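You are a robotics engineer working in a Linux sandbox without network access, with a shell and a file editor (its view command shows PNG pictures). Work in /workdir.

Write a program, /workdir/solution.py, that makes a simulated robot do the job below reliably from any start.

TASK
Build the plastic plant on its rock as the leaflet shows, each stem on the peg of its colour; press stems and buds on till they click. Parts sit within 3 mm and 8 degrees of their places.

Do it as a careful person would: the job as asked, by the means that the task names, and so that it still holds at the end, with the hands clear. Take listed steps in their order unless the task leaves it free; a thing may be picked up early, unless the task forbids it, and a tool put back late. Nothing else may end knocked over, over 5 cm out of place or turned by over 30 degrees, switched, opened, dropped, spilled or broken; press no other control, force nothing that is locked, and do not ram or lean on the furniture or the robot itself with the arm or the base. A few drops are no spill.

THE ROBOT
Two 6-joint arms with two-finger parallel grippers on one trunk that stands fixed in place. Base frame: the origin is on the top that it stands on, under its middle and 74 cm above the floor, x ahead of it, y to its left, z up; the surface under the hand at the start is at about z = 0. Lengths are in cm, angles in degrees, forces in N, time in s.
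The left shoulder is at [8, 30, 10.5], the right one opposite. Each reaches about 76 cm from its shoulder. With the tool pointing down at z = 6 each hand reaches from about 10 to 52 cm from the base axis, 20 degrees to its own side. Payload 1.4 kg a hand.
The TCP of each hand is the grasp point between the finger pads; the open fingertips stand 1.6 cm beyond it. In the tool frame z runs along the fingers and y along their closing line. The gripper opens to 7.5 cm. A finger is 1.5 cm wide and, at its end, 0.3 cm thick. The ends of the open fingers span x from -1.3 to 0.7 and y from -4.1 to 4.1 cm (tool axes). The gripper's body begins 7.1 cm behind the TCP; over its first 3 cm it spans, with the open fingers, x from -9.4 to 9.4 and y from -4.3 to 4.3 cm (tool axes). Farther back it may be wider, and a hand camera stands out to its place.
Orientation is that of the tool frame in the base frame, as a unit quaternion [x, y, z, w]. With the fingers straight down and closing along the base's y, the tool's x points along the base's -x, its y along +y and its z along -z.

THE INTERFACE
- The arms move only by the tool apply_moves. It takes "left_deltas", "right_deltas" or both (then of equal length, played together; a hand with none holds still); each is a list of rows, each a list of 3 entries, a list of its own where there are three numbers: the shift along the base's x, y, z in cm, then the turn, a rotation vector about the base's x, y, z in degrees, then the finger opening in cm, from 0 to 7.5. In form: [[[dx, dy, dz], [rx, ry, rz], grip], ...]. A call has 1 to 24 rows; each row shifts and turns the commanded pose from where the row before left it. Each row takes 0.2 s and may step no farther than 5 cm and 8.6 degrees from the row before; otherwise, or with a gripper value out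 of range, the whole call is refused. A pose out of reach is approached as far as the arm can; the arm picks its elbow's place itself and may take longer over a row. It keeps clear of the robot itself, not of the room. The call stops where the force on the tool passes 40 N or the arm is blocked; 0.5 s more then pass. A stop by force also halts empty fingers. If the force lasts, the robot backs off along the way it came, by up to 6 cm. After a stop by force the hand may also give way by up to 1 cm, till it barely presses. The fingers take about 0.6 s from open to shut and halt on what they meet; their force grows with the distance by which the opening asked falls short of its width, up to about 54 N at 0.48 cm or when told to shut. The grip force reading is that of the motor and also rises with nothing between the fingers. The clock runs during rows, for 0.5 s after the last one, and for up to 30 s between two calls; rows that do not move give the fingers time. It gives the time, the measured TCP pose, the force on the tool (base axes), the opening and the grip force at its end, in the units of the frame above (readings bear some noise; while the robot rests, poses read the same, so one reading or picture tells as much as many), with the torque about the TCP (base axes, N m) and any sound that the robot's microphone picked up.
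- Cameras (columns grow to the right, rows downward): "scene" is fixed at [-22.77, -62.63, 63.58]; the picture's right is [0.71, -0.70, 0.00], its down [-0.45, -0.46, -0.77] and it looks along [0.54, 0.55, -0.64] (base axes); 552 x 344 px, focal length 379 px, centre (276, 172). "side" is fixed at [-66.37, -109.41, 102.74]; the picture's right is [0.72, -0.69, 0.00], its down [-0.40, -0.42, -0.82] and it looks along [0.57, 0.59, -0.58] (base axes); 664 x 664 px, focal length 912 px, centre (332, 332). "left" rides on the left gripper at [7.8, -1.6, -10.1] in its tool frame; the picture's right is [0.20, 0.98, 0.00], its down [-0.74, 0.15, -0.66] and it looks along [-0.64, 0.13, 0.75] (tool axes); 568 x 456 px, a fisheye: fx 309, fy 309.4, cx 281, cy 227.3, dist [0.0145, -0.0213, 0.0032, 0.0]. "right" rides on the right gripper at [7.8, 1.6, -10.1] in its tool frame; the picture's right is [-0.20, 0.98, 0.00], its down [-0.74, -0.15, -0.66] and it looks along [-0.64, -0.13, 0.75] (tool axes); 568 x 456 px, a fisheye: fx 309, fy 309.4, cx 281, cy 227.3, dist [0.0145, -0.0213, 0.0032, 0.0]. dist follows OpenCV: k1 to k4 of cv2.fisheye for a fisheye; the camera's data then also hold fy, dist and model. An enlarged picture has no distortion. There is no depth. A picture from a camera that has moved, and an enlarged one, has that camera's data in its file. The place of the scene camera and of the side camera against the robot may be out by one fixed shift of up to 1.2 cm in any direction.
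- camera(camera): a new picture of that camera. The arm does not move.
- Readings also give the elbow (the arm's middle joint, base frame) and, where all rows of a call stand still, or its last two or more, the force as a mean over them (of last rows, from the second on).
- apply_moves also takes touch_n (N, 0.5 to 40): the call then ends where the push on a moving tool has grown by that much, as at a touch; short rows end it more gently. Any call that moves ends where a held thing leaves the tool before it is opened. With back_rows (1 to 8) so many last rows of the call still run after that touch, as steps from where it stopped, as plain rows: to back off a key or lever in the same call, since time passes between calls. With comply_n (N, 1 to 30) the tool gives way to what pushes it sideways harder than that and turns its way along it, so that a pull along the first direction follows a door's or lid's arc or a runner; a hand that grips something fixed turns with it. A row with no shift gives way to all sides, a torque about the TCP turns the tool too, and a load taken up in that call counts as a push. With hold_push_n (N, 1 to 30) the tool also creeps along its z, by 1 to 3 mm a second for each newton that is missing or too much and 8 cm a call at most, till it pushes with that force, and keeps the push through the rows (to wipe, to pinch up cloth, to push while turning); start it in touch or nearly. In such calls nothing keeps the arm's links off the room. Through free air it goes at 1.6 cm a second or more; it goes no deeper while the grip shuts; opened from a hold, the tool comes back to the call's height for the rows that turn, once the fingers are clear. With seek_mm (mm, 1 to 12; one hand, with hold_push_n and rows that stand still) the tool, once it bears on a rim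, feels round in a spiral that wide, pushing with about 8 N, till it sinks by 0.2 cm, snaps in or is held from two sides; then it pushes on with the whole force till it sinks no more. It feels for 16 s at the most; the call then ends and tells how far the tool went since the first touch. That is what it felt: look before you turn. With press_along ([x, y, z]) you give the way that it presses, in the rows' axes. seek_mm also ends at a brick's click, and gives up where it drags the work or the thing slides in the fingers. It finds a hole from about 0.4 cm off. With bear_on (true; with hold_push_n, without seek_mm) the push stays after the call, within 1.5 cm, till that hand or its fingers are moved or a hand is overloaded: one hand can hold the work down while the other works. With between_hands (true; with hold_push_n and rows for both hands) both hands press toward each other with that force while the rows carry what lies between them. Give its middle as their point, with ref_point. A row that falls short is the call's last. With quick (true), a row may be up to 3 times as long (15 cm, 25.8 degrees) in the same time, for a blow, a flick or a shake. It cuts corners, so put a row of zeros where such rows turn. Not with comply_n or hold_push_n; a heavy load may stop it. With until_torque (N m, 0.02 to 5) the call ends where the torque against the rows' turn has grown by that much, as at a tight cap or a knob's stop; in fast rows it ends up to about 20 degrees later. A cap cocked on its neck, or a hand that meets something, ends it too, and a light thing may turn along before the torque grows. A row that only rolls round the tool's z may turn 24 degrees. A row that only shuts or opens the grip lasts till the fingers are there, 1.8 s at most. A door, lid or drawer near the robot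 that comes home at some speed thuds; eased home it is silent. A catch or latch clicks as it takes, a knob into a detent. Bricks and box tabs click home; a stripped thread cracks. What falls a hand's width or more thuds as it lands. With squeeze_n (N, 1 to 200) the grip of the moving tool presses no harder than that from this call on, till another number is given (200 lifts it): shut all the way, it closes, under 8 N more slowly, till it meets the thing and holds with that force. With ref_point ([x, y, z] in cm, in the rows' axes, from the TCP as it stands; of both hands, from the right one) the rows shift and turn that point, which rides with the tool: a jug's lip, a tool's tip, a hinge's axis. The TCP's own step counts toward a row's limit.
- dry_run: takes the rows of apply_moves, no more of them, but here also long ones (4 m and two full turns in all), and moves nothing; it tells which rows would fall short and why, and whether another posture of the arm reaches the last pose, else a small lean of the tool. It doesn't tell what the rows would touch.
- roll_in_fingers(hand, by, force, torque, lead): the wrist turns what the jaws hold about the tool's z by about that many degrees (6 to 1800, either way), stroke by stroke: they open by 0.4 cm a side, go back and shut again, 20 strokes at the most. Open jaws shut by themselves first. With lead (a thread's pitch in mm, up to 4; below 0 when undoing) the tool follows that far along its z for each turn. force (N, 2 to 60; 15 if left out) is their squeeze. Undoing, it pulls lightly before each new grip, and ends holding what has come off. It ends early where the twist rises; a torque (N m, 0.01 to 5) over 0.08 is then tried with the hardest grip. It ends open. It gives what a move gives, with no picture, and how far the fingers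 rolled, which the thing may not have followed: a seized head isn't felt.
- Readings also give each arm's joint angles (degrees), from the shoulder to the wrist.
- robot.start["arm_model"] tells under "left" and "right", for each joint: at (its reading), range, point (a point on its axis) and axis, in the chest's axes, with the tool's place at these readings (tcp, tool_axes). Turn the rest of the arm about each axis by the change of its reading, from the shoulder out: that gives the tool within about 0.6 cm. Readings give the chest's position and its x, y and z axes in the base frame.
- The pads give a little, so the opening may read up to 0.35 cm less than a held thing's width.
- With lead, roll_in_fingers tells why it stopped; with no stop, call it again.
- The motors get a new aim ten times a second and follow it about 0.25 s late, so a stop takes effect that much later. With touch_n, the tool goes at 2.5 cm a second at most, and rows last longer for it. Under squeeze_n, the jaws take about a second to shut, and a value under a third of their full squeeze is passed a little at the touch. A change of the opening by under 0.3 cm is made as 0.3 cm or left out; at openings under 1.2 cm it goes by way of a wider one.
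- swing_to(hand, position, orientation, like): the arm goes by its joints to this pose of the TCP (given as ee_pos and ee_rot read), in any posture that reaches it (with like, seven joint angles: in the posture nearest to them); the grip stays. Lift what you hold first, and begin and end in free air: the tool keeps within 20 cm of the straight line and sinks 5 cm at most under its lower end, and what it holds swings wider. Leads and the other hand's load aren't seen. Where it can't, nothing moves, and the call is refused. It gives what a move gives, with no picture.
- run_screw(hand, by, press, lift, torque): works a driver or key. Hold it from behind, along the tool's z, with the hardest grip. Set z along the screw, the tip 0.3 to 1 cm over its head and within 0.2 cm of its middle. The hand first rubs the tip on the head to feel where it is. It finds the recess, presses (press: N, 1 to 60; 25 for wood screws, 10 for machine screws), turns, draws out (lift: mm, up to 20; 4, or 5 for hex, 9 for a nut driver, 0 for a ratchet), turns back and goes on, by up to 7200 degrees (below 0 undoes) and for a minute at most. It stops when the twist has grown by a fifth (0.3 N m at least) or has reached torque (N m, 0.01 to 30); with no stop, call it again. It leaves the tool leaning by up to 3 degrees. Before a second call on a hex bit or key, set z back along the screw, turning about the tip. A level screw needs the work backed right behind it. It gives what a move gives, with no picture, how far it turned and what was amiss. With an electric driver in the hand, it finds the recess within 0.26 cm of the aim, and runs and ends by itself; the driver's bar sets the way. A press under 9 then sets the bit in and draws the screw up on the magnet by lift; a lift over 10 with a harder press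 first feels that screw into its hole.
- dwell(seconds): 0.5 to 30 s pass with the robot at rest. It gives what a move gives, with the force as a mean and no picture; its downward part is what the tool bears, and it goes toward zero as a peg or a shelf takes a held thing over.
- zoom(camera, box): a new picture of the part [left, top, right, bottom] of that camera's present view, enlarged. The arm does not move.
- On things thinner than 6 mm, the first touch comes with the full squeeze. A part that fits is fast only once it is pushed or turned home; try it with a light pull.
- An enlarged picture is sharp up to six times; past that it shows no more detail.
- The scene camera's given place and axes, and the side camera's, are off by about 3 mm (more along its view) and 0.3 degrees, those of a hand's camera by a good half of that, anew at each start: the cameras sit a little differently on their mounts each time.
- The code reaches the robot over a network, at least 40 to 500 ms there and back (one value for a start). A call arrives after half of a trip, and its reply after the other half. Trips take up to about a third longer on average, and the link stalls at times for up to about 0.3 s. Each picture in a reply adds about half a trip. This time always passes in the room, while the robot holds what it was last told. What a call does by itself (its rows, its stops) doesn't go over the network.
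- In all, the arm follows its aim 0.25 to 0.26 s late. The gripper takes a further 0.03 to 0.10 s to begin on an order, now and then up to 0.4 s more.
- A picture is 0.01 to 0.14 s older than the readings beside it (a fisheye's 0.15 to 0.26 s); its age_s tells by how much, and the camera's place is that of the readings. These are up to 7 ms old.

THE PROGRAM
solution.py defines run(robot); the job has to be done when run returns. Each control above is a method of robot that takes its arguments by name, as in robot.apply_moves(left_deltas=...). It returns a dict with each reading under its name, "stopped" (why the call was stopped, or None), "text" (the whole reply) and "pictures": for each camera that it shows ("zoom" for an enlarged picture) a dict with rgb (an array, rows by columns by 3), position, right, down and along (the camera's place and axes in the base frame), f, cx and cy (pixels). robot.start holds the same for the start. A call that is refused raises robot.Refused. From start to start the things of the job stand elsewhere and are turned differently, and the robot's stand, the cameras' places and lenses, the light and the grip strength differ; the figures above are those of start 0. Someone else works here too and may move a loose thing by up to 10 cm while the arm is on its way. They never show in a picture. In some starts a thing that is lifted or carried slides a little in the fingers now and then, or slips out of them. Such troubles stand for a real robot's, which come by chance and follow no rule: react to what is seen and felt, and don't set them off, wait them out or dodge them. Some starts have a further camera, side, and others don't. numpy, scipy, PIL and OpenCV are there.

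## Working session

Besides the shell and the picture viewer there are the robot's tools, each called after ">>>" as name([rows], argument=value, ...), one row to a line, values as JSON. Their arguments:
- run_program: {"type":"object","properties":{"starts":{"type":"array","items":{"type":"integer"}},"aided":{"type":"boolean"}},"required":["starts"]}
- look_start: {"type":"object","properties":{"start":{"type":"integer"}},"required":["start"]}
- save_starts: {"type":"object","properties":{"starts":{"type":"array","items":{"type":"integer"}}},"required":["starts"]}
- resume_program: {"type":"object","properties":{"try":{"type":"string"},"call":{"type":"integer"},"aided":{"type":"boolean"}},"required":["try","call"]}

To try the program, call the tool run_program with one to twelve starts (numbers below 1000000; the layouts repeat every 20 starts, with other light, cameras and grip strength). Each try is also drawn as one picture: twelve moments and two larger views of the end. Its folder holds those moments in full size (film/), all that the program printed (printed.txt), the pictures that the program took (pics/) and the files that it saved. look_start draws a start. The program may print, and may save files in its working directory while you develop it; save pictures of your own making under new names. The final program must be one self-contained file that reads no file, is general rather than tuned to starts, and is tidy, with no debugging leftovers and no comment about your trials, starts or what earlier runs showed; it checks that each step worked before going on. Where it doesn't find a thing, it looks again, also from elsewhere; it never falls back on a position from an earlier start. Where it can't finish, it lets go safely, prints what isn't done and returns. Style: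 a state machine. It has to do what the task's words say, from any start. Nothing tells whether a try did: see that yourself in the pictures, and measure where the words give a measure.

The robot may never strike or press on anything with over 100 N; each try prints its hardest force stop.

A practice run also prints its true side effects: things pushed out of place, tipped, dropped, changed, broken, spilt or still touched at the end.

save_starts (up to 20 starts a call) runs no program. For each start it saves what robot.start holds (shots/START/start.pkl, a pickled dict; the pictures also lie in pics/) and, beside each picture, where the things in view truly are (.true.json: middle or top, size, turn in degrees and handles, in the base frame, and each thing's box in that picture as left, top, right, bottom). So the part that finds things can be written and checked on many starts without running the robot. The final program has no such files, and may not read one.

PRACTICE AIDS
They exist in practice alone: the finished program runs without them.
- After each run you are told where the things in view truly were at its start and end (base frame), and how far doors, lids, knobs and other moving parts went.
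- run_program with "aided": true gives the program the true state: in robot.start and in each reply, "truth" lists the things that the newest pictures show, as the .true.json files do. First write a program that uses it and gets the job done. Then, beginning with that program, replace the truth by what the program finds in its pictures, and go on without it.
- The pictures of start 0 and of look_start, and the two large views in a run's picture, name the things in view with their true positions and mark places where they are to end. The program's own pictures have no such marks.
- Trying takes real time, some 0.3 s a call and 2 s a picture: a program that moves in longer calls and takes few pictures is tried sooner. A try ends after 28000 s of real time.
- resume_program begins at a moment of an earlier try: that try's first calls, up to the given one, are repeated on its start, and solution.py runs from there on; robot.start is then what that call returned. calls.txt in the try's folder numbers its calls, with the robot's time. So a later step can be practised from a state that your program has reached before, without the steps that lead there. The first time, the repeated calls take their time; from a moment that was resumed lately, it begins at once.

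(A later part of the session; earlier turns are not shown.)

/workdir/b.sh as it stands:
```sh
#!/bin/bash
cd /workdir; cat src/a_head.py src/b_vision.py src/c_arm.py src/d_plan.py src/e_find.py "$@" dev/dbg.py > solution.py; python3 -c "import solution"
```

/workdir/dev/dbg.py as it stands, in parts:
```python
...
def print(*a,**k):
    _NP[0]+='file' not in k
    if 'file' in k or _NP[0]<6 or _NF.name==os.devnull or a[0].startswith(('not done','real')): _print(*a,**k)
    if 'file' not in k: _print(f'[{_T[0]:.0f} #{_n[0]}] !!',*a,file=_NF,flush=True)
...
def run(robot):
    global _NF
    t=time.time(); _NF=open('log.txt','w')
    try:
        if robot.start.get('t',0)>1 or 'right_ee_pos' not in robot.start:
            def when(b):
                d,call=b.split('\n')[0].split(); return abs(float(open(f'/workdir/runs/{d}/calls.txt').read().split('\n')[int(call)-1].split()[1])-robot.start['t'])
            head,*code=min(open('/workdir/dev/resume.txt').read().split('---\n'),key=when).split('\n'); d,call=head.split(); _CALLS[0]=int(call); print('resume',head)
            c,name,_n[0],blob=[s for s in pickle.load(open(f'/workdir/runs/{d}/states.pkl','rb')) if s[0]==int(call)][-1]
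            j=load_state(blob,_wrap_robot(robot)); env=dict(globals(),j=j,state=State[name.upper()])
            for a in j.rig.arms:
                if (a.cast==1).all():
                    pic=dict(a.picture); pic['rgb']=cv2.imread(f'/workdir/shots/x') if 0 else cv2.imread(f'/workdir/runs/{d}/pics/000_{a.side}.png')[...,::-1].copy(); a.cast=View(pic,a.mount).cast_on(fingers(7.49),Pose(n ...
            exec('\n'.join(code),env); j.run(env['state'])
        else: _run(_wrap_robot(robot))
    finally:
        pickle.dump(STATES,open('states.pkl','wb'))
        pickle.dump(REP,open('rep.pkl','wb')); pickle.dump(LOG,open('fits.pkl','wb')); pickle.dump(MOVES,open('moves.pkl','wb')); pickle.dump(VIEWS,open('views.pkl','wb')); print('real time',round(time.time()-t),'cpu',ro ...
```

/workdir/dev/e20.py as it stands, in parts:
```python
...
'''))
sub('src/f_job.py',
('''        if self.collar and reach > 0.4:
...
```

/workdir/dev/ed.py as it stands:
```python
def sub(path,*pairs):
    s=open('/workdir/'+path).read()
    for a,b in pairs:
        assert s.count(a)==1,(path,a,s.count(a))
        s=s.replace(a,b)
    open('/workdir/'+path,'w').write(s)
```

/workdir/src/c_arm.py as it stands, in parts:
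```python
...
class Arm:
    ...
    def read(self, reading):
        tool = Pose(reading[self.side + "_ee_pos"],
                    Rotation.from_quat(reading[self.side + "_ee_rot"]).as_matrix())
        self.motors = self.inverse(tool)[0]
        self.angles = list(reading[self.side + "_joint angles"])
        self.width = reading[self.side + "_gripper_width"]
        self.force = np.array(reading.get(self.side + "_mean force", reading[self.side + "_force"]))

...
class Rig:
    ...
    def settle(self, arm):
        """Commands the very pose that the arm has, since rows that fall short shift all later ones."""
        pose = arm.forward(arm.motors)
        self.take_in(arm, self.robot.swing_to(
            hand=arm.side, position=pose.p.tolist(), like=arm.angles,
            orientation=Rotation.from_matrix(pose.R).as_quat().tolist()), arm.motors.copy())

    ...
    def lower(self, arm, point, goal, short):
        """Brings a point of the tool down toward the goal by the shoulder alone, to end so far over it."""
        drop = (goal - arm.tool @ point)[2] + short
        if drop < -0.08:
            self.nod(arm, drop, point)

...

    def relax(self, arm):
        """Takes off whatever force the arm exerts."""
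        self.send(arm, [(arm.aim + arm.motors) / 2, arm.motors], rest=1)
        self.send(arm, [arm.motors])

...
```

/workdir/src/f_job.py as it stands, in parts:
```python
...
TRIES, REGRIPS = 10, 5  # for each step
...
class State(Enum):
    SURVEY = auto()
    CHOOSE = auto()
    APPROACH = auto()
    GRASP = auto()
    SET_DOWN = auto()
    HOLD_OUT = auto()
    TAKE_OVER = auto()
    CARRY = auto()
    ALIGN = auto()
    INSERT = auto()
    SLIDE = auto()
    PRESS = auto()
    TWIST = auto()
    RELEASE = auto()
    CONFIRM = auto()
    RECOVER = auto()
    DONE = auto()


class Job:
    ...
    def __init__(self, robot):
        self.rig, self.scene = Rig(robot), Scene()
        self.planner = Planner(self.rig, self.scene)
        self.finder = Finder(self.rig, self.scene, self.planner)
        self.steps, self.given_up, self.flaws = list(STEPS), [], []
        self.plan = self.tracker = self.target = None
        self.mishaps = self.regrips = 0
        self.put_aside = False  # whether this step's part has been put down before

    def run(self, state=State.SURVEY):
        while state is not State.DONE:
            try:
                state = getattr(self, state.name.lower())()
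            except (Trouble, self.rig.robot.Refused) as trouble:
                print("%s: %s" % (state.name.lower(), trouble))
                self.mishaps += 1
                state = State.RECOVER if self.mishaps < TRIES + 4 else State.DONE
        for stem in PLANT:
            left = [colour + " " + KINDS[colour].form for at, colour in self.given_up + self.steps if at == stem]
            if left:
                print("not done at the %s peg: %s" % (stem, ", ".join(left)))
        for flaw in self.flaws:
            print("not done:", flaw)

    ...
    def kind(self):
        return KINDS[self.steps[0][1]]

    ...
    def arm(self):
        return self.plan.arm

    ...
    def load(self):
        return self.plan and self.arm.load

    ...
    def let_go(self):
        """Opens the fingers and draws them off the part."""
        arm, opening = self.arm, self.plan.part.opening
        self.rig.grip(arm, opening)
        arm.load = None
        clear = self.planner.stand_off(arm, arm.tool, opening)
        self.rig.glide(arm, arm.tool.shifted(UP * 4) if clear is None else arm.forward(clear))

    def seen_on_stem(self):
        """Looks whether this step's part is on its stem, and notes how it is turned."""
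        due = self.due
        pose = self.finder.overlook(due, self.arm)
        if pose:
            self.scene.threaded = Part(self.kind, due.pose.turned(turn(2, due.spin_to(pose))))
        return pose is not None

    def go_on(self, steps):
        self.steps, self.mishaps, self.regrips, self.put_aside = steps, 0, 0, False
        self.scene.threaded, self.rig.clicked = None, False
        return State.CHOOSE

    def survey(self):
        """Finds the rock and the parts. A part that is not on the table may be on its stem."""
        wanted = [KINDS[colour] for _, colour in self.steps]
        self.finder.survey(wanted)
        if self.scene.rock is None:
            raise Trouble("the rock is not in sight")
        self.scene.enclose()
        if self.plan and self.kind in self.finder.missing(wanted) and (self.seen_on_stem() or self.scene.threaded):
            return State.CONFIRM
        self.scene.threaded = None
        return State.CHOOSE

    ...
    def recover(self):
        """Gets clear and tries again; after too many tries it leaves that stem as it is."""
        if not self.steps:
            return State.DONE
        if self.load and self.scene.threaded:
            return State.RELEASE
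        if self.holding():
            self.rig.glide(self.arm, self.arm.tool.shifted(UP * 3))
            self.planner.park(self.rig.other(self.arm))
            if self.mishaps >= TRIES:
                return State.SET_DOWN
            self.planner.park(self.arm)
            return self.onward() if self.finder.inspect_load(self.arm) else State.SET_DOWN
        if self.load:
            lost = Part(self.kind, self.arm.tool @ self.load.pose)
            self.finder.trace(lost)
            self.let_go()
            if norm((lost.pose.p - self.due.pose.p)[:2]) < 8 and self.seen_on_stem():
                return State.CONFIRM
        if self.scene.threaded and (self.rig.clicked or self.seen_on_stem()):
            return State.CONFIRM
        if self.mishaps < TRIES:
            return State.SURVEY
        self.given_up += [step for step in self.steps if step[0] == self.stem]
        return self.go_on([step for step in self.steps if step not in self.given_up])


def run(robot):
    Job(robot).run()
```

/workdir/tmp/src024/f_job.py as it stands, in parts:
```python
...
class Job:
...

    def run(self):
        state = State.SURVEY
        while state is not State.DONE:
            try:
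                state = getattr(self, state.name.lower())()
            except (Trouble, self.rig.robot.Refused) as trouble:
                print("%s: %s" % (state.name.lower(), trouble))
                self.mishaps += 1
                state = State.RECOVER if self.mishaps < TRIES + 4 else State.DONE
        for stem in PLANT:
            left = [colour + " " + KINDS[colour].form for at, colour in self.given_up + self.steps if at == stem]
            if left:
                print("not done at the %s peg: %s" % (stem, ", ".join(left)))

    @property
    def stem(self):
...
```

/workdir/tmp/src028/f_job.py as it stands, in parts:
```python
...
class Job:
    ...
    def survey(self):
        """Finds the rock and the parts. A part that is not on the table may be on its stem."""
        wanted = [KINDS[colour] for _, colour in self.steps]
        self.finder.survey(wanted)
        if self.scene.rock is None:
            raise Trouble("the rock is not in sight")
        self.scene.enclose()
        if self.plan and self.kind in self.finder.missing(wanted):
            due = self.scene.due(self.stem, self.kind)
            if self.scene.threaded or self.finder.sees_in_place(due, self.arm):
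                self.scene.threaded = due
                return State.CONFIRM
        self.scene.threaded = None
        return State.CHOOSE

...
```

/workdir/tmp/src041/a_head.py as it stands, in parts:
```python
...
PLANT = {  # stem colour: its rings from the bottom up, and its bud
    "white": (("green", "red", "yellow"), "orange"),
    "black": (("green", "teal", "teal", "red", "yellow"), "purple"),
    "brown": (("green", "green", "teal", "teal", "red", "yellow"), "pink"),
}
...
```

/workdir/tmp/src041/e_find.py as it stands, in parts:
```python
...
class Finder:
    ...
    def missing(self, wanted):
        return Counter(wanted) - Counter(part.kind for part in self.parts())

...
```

>>> resume_program(try="041_start66", call=853)

```text
start 66: the program ran to its end; ended at 1893 s after 150 calls; force stops 0; side effects: none; picture: runs/042_start66/film.png
truly, at the start (base frame, cm): cast rock base middle [33.0, 22.0, 1.4], turned -90.0 degrees; broad green leaf ring middle [45.0, 38.8, 1.3], turned 90.0 degrees; feathery teal leaf ring middle [45.0, 46.7, 1.3], turned 113.0 degrees; feathery teal leaf ring middle [36.0, 46.7, 1.3], turned 136.0 degrees; red leaf ring middle [33.7, -2.7, 1.3], turned 159.0 degrees; small yellow leaf ring middle [33.8, -10.7, 1.3], turned -178.0 degrees; broad green leaf ring middle [36.0, 54.6, 1.3], turned 101.0 degrees; broad green leaf ring middle [36.0, 38.8, 1.3], turned 124.0 degrees; feathery teal leaf ring middle [27.0, 54.6, 1.3], turned 147.0 degrees; feathery teal leaf ring middle [27.0, 46.7, 1.3], turned 170.0 degrees; red leaf ring middle [9.8, -12.0, 0.9], turned 20.0 degrees; small yellow leaf ring middle [33.8, 5.3, 1.3], turned -144.0 degrees; broad green leaf ring middle [27.0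, 38.8, 1.3], turned 112.0 degrees; red leaf ring middle [26.6, 5.4, 1.3], turned 135.0 degrees; small yellow leaf ring middle [26.7, -2.7, 1.3], turned 158.0 degrees; black plant stem middle [46.0, -10.7, 6.3], turned -90.0 degrees
truly, at the end (base frame, cm): cast rock base middle [33.0, 22.0, 1.4], turned -90.0 degrees; broad green leaf ring middle [33.0, 22.0, 6.3], turned 57.0 degrees; feathery teal leaf ring middle [33.0, 22.0, 9.9], turned 102.0 degrees; feathery teal leaf ring middle [33.0, 22.0, 8.1], turned 80.0 degrees; red leaf ring middle [32.9, 29.0, 9.9], turned -167.0 degrees; small yellow leaf ring middle [32.9, 22.0, 13.5], turned -145.0 degrees; broad green leaf ring middle [33.0, 21.9, 4.5], turned 29.0 degrees; broad green leaf ring middle [33.0, 15.0, 4.5], turned 89.0 degrees; feathery teal leaf ring middle [33.0, 29.0, 6.3], turned 116.0 degrees; feathery teal leaf ring middle [33.0, 29.0, 8.1], turned 141.0 degrees; red leaf ring middle [32.9, 22.1, 11.7], turned 163.0 degrees; small yellow leaf ring middle [33.0, 29.0, 11.7], turned -125.0 degrees; broad green leaf ring middle [33.0, 29.0, 4.5], turned 90.0 degrees; red leaf ring middle [32.8, 15.0, 6.3], turned -169.0 degrees; small yellow leaf ring middle [32.9, 15.0, 8.1], turned -176.0 degrees; black plant stem middle [33.0, 29.0, 7.7], turned -49.0 degrees
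resume 041_start66 853
real time 325 cpu 11
```

>>> resume_program(try="041_start75", call=857)

```text
start 75: the program ran to its end; ended at 1754 s after 95 calls; force stops 0; side effects: none; picture: runs/043_start75/film.png
truly, at the start (base frame, cm): cast rock base middle [33.0, 7.0, 1.4], turned -90.0 degrees; broad green leaf ring middle [45.0, 23.8, 1.3], turned 90.0 degrees; feathery teal leaf ring middle [45.0, 31.7, 1.3], turned 113.0 degrees; feathery teal leaf ring middle [36.0, 31.7, 1.3], turned 136.0 degrees; red leaf ring middle [33.7, -17.7, 1.3], turned 159.0 degrees; small yellow leaf ring middle [33.8, -25.7, 1.3], turned -178.0 degrees; broad green leaf ring middle [36.0, 39.6, 1.3], turned 101.0 degrees; broad green leaf ring middle [36.0, 23.8, 1.3], turned 124.0 degrees; feathery teal leaf ring middle [27.0, 39.6, 1.3], turned 147.0 degrees; feathery teal leaf ring middle [27.0, 31.7, 1.3], turned 170.0 degrees; red leaf ring middle [26.6, -25.7, 1.3], turned -167.0 degrees; small yellow leaf ring middle [33.8, -9.7, 1.3], turned -144.0 degrees; broad green leaf ring middle [27.0, 23.8, 1.3], turned 112.0 degrees; red leaf ring middle [26.6, -9.6, 1.3], turned 135.0 degrees; small yellow leaf ring middle [26.7, -17.7, 1.3], turned 158.0 degrees; black plant stem middle [46.0, -25.7, 6.3], turned -90.0 degrees
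truly, at the end (base frame, cm): cast rock base middle [33.0, 7.0, 1.4], turned -90.0 degrees; broad green leaf ring middle [33.0, 7.0, 6.3], turned 57.0 degrees; feathery teal leaf ring middle [33.0, 14.0, 8.1], turned 81.0 degrees; feathery teal leaf ring middle [33.0, 14.0, 6.3], turned 117.0 degrees; red leaf ring middle [32.9, -0.1, 6.3], turned -167.0 degrees; small yellow leaf ring middle [33.0, 6.9, 13.5], turned -144.0 degrees; broad green leaf ring middle [33.0, 0.0, 4.5], turned 33.0 degrees; broad green leaf ring middle [33.0, 14.0, 4.5], turned 90.0 degrees; feathery teal leaf ring middle [32.9, 7.0, 8.1], turned 79.0 degrees; feathery teal leaf ring middle [32.9, 7.0, 9.9], turned 107.0 degrees; red leaf ring middle [33.0, 6.9, 11.7], turned -91.0 degrees; small yellow leaf ring middle [33.0, 0.0, 8.1], turned -129.0 degrees; broad green leaf ring middle [33.0, 7.0, 4.5], turned 90.0 degrees; red leaf ring middle [32.9, 14.0, 9.9], turned -168.0 degrees; small yellow leaf ring middle [33.0, 14.0, 11.7], turned -169.0 degrees; black plant stem middle [33.0, 14.0, 7.7], turned -36.0 degrees
resume 041_start75 857
real time 231 cpu 7
```

```bash
cd /workdir; cut -c1-150 runs/042_start66/log.txt; echo; cut -c1-150 runs/043_start75/log.txt; cut -c1-520 tmp/fake.txt
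```

```text
[0 #0] !! resume 041_start66 853
[0 #232] CHOOSE
[0 #232] call 853
[0 #232] APPROACH black purple right [39.9   0.33  1.12] pitch 78 spot
[1611 #233] GRASP
[1622 #234] load 0.93 [ 0.09 -0.05  0.19] turn 5 1.86
[1622 #234] SET_DOWN
[1638 #234] CHOOSE
[1638 #234] call 872
[1638 #234] APPROACH black purple left [16.9  -0.43  0.98] pitch 58 
[1655 #235] GRASP
[1666 #236] load 0.97 [-0.1   0.05  0.46] turn 4 1.8
[1666 #236] CARRY
[1676 #236] astray left [-0.13  0.06  0.13 -1.46 -0.19 -0.01]
[1693 #237] ALIGN
[1693 #239] align 0 [ 0.59 -0.47 -3.08] [-1.1  1.7 -0. ] miss 0.42 gap 3.01
[1704 #241] align 1 [ 0.19 -0.03 -0.77] [0.2 2.4 0. ] miss 0.10 gap 0.77
[1720 #243] align 2 [ 0.09 -0.1  -0.45] [0.1 3.2 0. ] miss 0.11 gap 0.45
[1728 #245] align 3 [ 0.1   0.01 -0.49] [-1.3  3.  -0. ] miss 0.05 gap 0.49
[1728 #245] INSERT
[1731 #246] insert 0 0.51 [-0.1 -0.4  0.6]
[1731 #246] SLIDE
[1734 #246] RELEASE
[1752 #247] check 0.95 [ 0.08 -0.41 -0.2 ] spin 0
[1752 #247] CONFIRM
[1752 #247] !! no click
[1752 #247] APPROACH black purple left [33.41 29.14 12.74] pitch 22 
[1756 #248] check 0.88 [ 0.12 -0.4  -0.19] spin 0
[1756 #248] GRASP
[1764 #249] load 0.93 [ 0.11  0.03 -0.08] turn 4 1.8
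[1764 #249] PRESS
[1764 #249] lean [0.64 3.55 0.  ]
[1766 #249] press 5 [-0.04 -0.03 -0.05] [-3.62  0.8   4.76] 1.8
[1768 #249]    >> None ['heard: snap']
[1768 #249] press 8 [-0.06 -0.01 -0.14] [-3.06  0.54  7.32] 1.8
[1770 #249] RELEASE
[1776 #250] check 0.94 [ 0.08 -0.37 -0.29] spin 0
[1776 #250] CONFIRM
[1776 #250] CHOOSE
[1776 #250] call 944
[1776 #250] APPROACH brown pink right [40.24 -5.75  1.02] pitch 78 spot
[1790 #251] CHOOSE
[1790 #251] call 952
[1790 #251] APPROACH brown pink left [40.44 -6.6  -0.5 ] pitch 22 
[1809 #252] GRASP
[1822 #253] load 0.85 [-0.08  0.06  0.11] turn 4 1.86
[1822 #253] CARRY
[1830 #253] astray left [ 0.27 -0.06 -0.    0.21  0.82  1.22]
[1847 #254] ALIGN
[1847 #256] align 0 [ 0.27 -0.31 -2.6 ] [ 0.6 -4.5  0.1] miss 0.43 gap 2.55
[1856 #258] align 1 [ 0.03 -0.   -0.68] [-0.1  4.  -0. ] miss 0.11 gap 0.65
[1861 #260] align 2 [ 0.08 -0.02 -0.51] [-0.6  4.3 -0.1] miss 0.02 gap 0.51
[1861 #260] INSERT
[1864 #261] insert 0 0.58 [-0.7  0.4  3.1]
[1864 #261] PRESS
[1864 #261] lean [-1.29  1.97 -0.  ]
[1866 #261] press 5 [-0.05  0.03 -0.05] [-3.66  0.2   3.53] 1.86
[1868 #261]    >> None ['heard: snap']
[1868 #261] press 8 [-0.08  0.04 -0.12] [-2.83 -0.27  6.82] 1.86
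[1870 #261] RELEASE
[1887 #262] check 0.88 [ 0.21 -0.26 -0.38] spin 0
[1887 #262] CONFIRM
[1887 #262] CHOOSE
[1887 #262] call 1001
[1892 #262] !! real time 325 cpu 11

[0 #0] !! resume 041_start75 857
[0 #233] CHOOSE
[0 #233] call 857
[0 #233] APPROACH brown pink right [ 42.03 -21.58   1.02] pitch 88 spot
[1585 #234] CHOOSE
[1585 #234] call 865
[1585 #234] APPROACH brown pink right [ 41.56 -22.11   0.85] pitch 65 spot
[1589 #235] GRASP
[1600 #236] load 0.78 [-0.26  0.02 -0.01] turn 6 1.88
[1600 #236] SET_DOWN
[1618 #236] CHOOSE
[1618 #236] call 882
[1618 #236] APPROACH brown pink right [ 24.9 -16.5   2.1] pitch 50 
[1626 #237] GRASP
[1637 #238] load 0.92 [-0.24  0.11 -0.21] turn 7 1.9
[1637 #238] CARRY
[1662 #239] ALIGN
[1662 #241] align 0 [ 0.24 -0.03 -1.74] [-0.2 -0.8 -0. ] miss 0.28 gap 1.67
[1682 #243] align 1 [ 0.13  0.14 -0.28] [ 2.  -3.2 -0. ] miss 0.16 gap 0.28
[1692 #245] align 2 [ 0.03  0.05 -0.53] [ 1.8 -2.2 -0. ] miss 0.02 gap 0.52
[1692 #245] INSERT
[1696 #246] insert 0 0.55 [-0.5  0.2  0.7]
[1696 #246] SLIDE
[1698 #246] RELEASE
[1718 #247] check 0.92 [0.   0.08 0.25] spin 0
[1718 #247] CONFIRM
[1718 #247] !! no click
[1718 #247] APPROACH brown pink left [32.9   7.53 14.54] pitch 22 
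[1722 #248] check 0.90 [ 0.2  -0.25  0.08] spin 0
[1722 #248] GRASP
[1730 #249] load 0.84 [-0.12  0.04  0.15] turn 4 1.86
[1730 #249] PRESS
[1730 #249] lean [0.69 3.05 0.  ]
[1732 #249] press 5 [-0.1   0.05 -0.07] [-3.78  2.2   1.24] 1.86
[1734 #249] press 8 [-0.1   0.06 -0.12] [-3.14  1.38  4.82] 1.86
[1735 #249] press 11 [-0.09  0.06 -0.18] [-2.65  1.4   8.27] 1.86
[1738 #249]    >> None ['heard: snap']
[1738 #249] press 14 [-0.04  0.07 -0.29] [-2.6   1.72 11.09] 1.86
[1740 #249] RELEASE
[1748 #250] check 0.91 [0.   0.06 0.11] spin 0
[1748 #250] CONFIRM
[1748 #250] CHOOSE
[1748 #250] call 950
[1754 #250] !! real time 231 cpu 7
0 11 s legs [ 0 86 17  3  1] whR22/-4d27s15 blR22/3d27s15 brR22/-3d27s15 H grR22/-1d30s30 grL22/-2d30s30 H grR22/3d30s30 grL30/-3d30s30 teL22/4d30s30 teL22/-1d30s30 teL30/3d30s30 teL30/10d27s26 reR22/-1d30s30 reR22/-1d30s30 reR22/-0d30s30 yeR22/-2d30s30 yeR22/1d30s30 yeR22/-2d30s30 orR22/-4d27s15 shift[purple r [ 41.6 -29.5]->[ 34.5 -31.3]] puR58/-0d24s15 piR22/-2d24s15
2 15 s legs [ 0 88 20  3] whR22/-3d27s15 blR22/-3d27s15 H brR22/0d27s15 grL22/-4d30s26 grL22/1d30s30 grL22/-4d30s30 grL22/1d30s30 teL22/-1d30s30 teL22/0d30s30 teL22/-3d30s30 teL22/-4d30s30 reR22/-1d30s30 H reL22/1d30s30 shift[red r [ 15.5 -33.1]->[ 33.7 -22.7]] reR22/-1d30s30 yeR22/0d30s30 yeR30/-4d30s30 yeR22/-0d30s30 shift[orange r [ 41.4 -33.1]->[ 34.6 -32.1]] orR58/2d27s15 H puR30/-3d24s15 piR22/4d27s15
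6 15 s legs [ 0 78 41  1] H whL22/-5d27s15 H blL38/-2d27s15 H brL22/2d27s15 grL22/5d30s30 grL22/3d33s30 grL22/-3d30s26 grL22/-6d30s26 teL22/2d33s30 teL22/-1d33s30 teL22/1d30s26 teL22/2d30s26 H reL22/6d30s30 H reL22/-4d33s30 H reL30/-6d30s26 H yeL22/10d30s30 H yeL22/-3d33s30 H yeL22/-0d30s26 H orR50/-2d24s15 shift[purple l [41.6  0.5]->[35.1 -1.9]] H puL58/1d27s15 shift[pink r [40.8 -7.9]->[28.3 -2.7]] H piL58/5d24s15
7 12 s legs [ 0 90 16  2  1] whR22/-4d27s15 blR22/5d27s15 brR22/-2d27s15 H grR22/-0d30s30 grL22/-0d30s30 grL22/-3d30s30 grL22/-1d30s30 teL22/1d30s30 teL22/-1d30s30 teL22/-1d30s30 teL22/2d30s30 reR22/1d30s30 reR22/1d30s30 reR22/-1d30s30 yeR22/-0d30s30 yeR22/-0d30s30 yeR22/0d30s30 orR22/-4d27s15 shift[purple r [ 40.8 -23.1]->[ 34.5 -26.3]] puR58/-5d24s15 shift[pink r [ 38.9 -30.4]->[ 33.3 -26.2]] piR58/3d24s15
15 13 s legs [ 0 89 22  3] H whR22/-2d27s15 blR30/1d27s15 H brR22/2d27s15 grL22/-11d30s26 grL22/-3d30s30 grL22/2d30s30 grL22/-4d30s30 teL22/1d30s30 teL22/0d30s30 teL22/-2d30s30 teL22/-2d30s30 reR22/2d30s30 H reL30/3d30s30 reR30/2d30s30 yeR22/2d30s30 H yeL22/-4d30s30 yeR30/-0d30s30 H orR22/2d24s15 shift[purple r [ 40.8 -13.1]->[ 33.7 -16.1]] puR58/1d24s15 shift[pink r [ 39.6 -20. ]->[ 34.8 -18.8]] H piR58/-6d24s15
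9 12 s legs [ 0 87 18  3] whR22/-3d27s15 blR22/-3d27s15 H brR22/0d27s15 grL22/-4d30s26 grL22/1d30s30 grL22/-4d30s30 grL22/1d30s30 teL22/-1d30s30 teL22/0d30s30 teL22/-3d30s30 teL22/-4d30s30 reR22/-1d30s30 H reL22/1d30s30 reR22/-2d30s30 yeR22/0d30s30 yeR30/-4d30s30 yeR22/-0d30s30 !!!orR50/2d27s15 shift[purple r [ 38.5 -19.1]->[ 34.8 -23.8]] H puR58/4d24s15 piR50/-2d24s15
```

```bash
cd /workdir; cat > dev/e22.py <<'EOF'
from ed import sub
sub('src/f_job.py',
('''    RECOVER = auto()
''','''    RECOVER = auto()
    GIVE_UP = auto()
'''),
('''        self.steps, self.given_up, self.flaws''','''        self.state = State.SURVEY
        self.steps, self.given_up, self.flaws'''),
('''    def run(self, state=State.SURVEY):
        while state is not State.DONE:
            try:
                state = getattr(self, state.name.lower())()
            except (Trouble, self.rig.robot.Refused) as trouble:
                print("%s: %s" % (state.name.lower(), trouble))
                self.mishaps += 1
                state = State.RECOVER if self.mishaps < TRIES + 4 else State.DONE
        for stem in PLANT:
''','''    def run(self):
        while self.state is not State.DONE:
            try:
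                self.state = getattr(self, self.state.name.lower())()
            except (Trouble, np.linalg.LinAlgError, self.rig.robot.Refused) as trouble:
                print("%s: %s" % (self.state.name.lower(), trouble))
                self.mishaps += 1
                if self.state is State.GIVE_UP:
                    break
                self.state = State.RECOVER if self.mishaps < TRIES + 4 else State.GIVE_UP
        self.report()

    def report(self):
        for stem in PLANT:
'''),
('''        if self.plan and self.kind in self.finder.missing(wanted) and (self.seen_on_stem() or self.scene.threaded):
            return State.CONFIRM
''','''        if self.plan and self.kind in self.finder.missing(wanted):
            if self.seen_on_stem() or (self.scene.threaded and self.kind.period):
                return State.CONFIRM
'''),
('''        return self.go_on([step for step in self.steps if step not in self.given_up])
''','''        return self.go_on([step for step in self.steps if step not in self.given_up])

    def give_up(self):
        """The last resort: lowers a held part straight down till it rests, and lets go of it."""
        if self.load:
            corners = (self.arm.tool @ self.load.pose) @ self.kind.shape.corners
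            self.rig.feel_down(self.arm, corners[:, 2].min())
            self.let_go()
        return State.DONE
'''))
sub('src/c_arm.py',
('''    def relax(self, arm):''','''    def feel_down(self, arm, depth):
        """Lowers the tool by this much, or till it touches something."""
        rows = [[[0, 0, -depth / 12], [0, 0, 0], arm.opening]] * 12
        arm.read(self.robot.apply_moves(touch_n=10, **{arm.side + "_deltas": rows}))
        self.settle(arm)

    def relax(self, arm):'''))
sub('dev/dbg.py',("j.run(env['state'])","j.state=env['state']; j.run()"))
EOF
cd dev; python3 e22.py; cd ..; ./b.sh src/f_job.py; awk 'length>118{print FILENAME": "FNR": "length}' src/*.py; cp -r src tmp/src044
```

```text
src/b_vision.py: 243: 122
src/d_plan.py: 354: 121
src/d_plan.py: 370: 122
src/d_plan.py: 416: 125
src/d_plan.py: 447: 120
src/e_find.py: 219: 139
src/e_find.py: 234: 119
src/f_job.py: 324: 173
src/f_job.py: 332: 120
```

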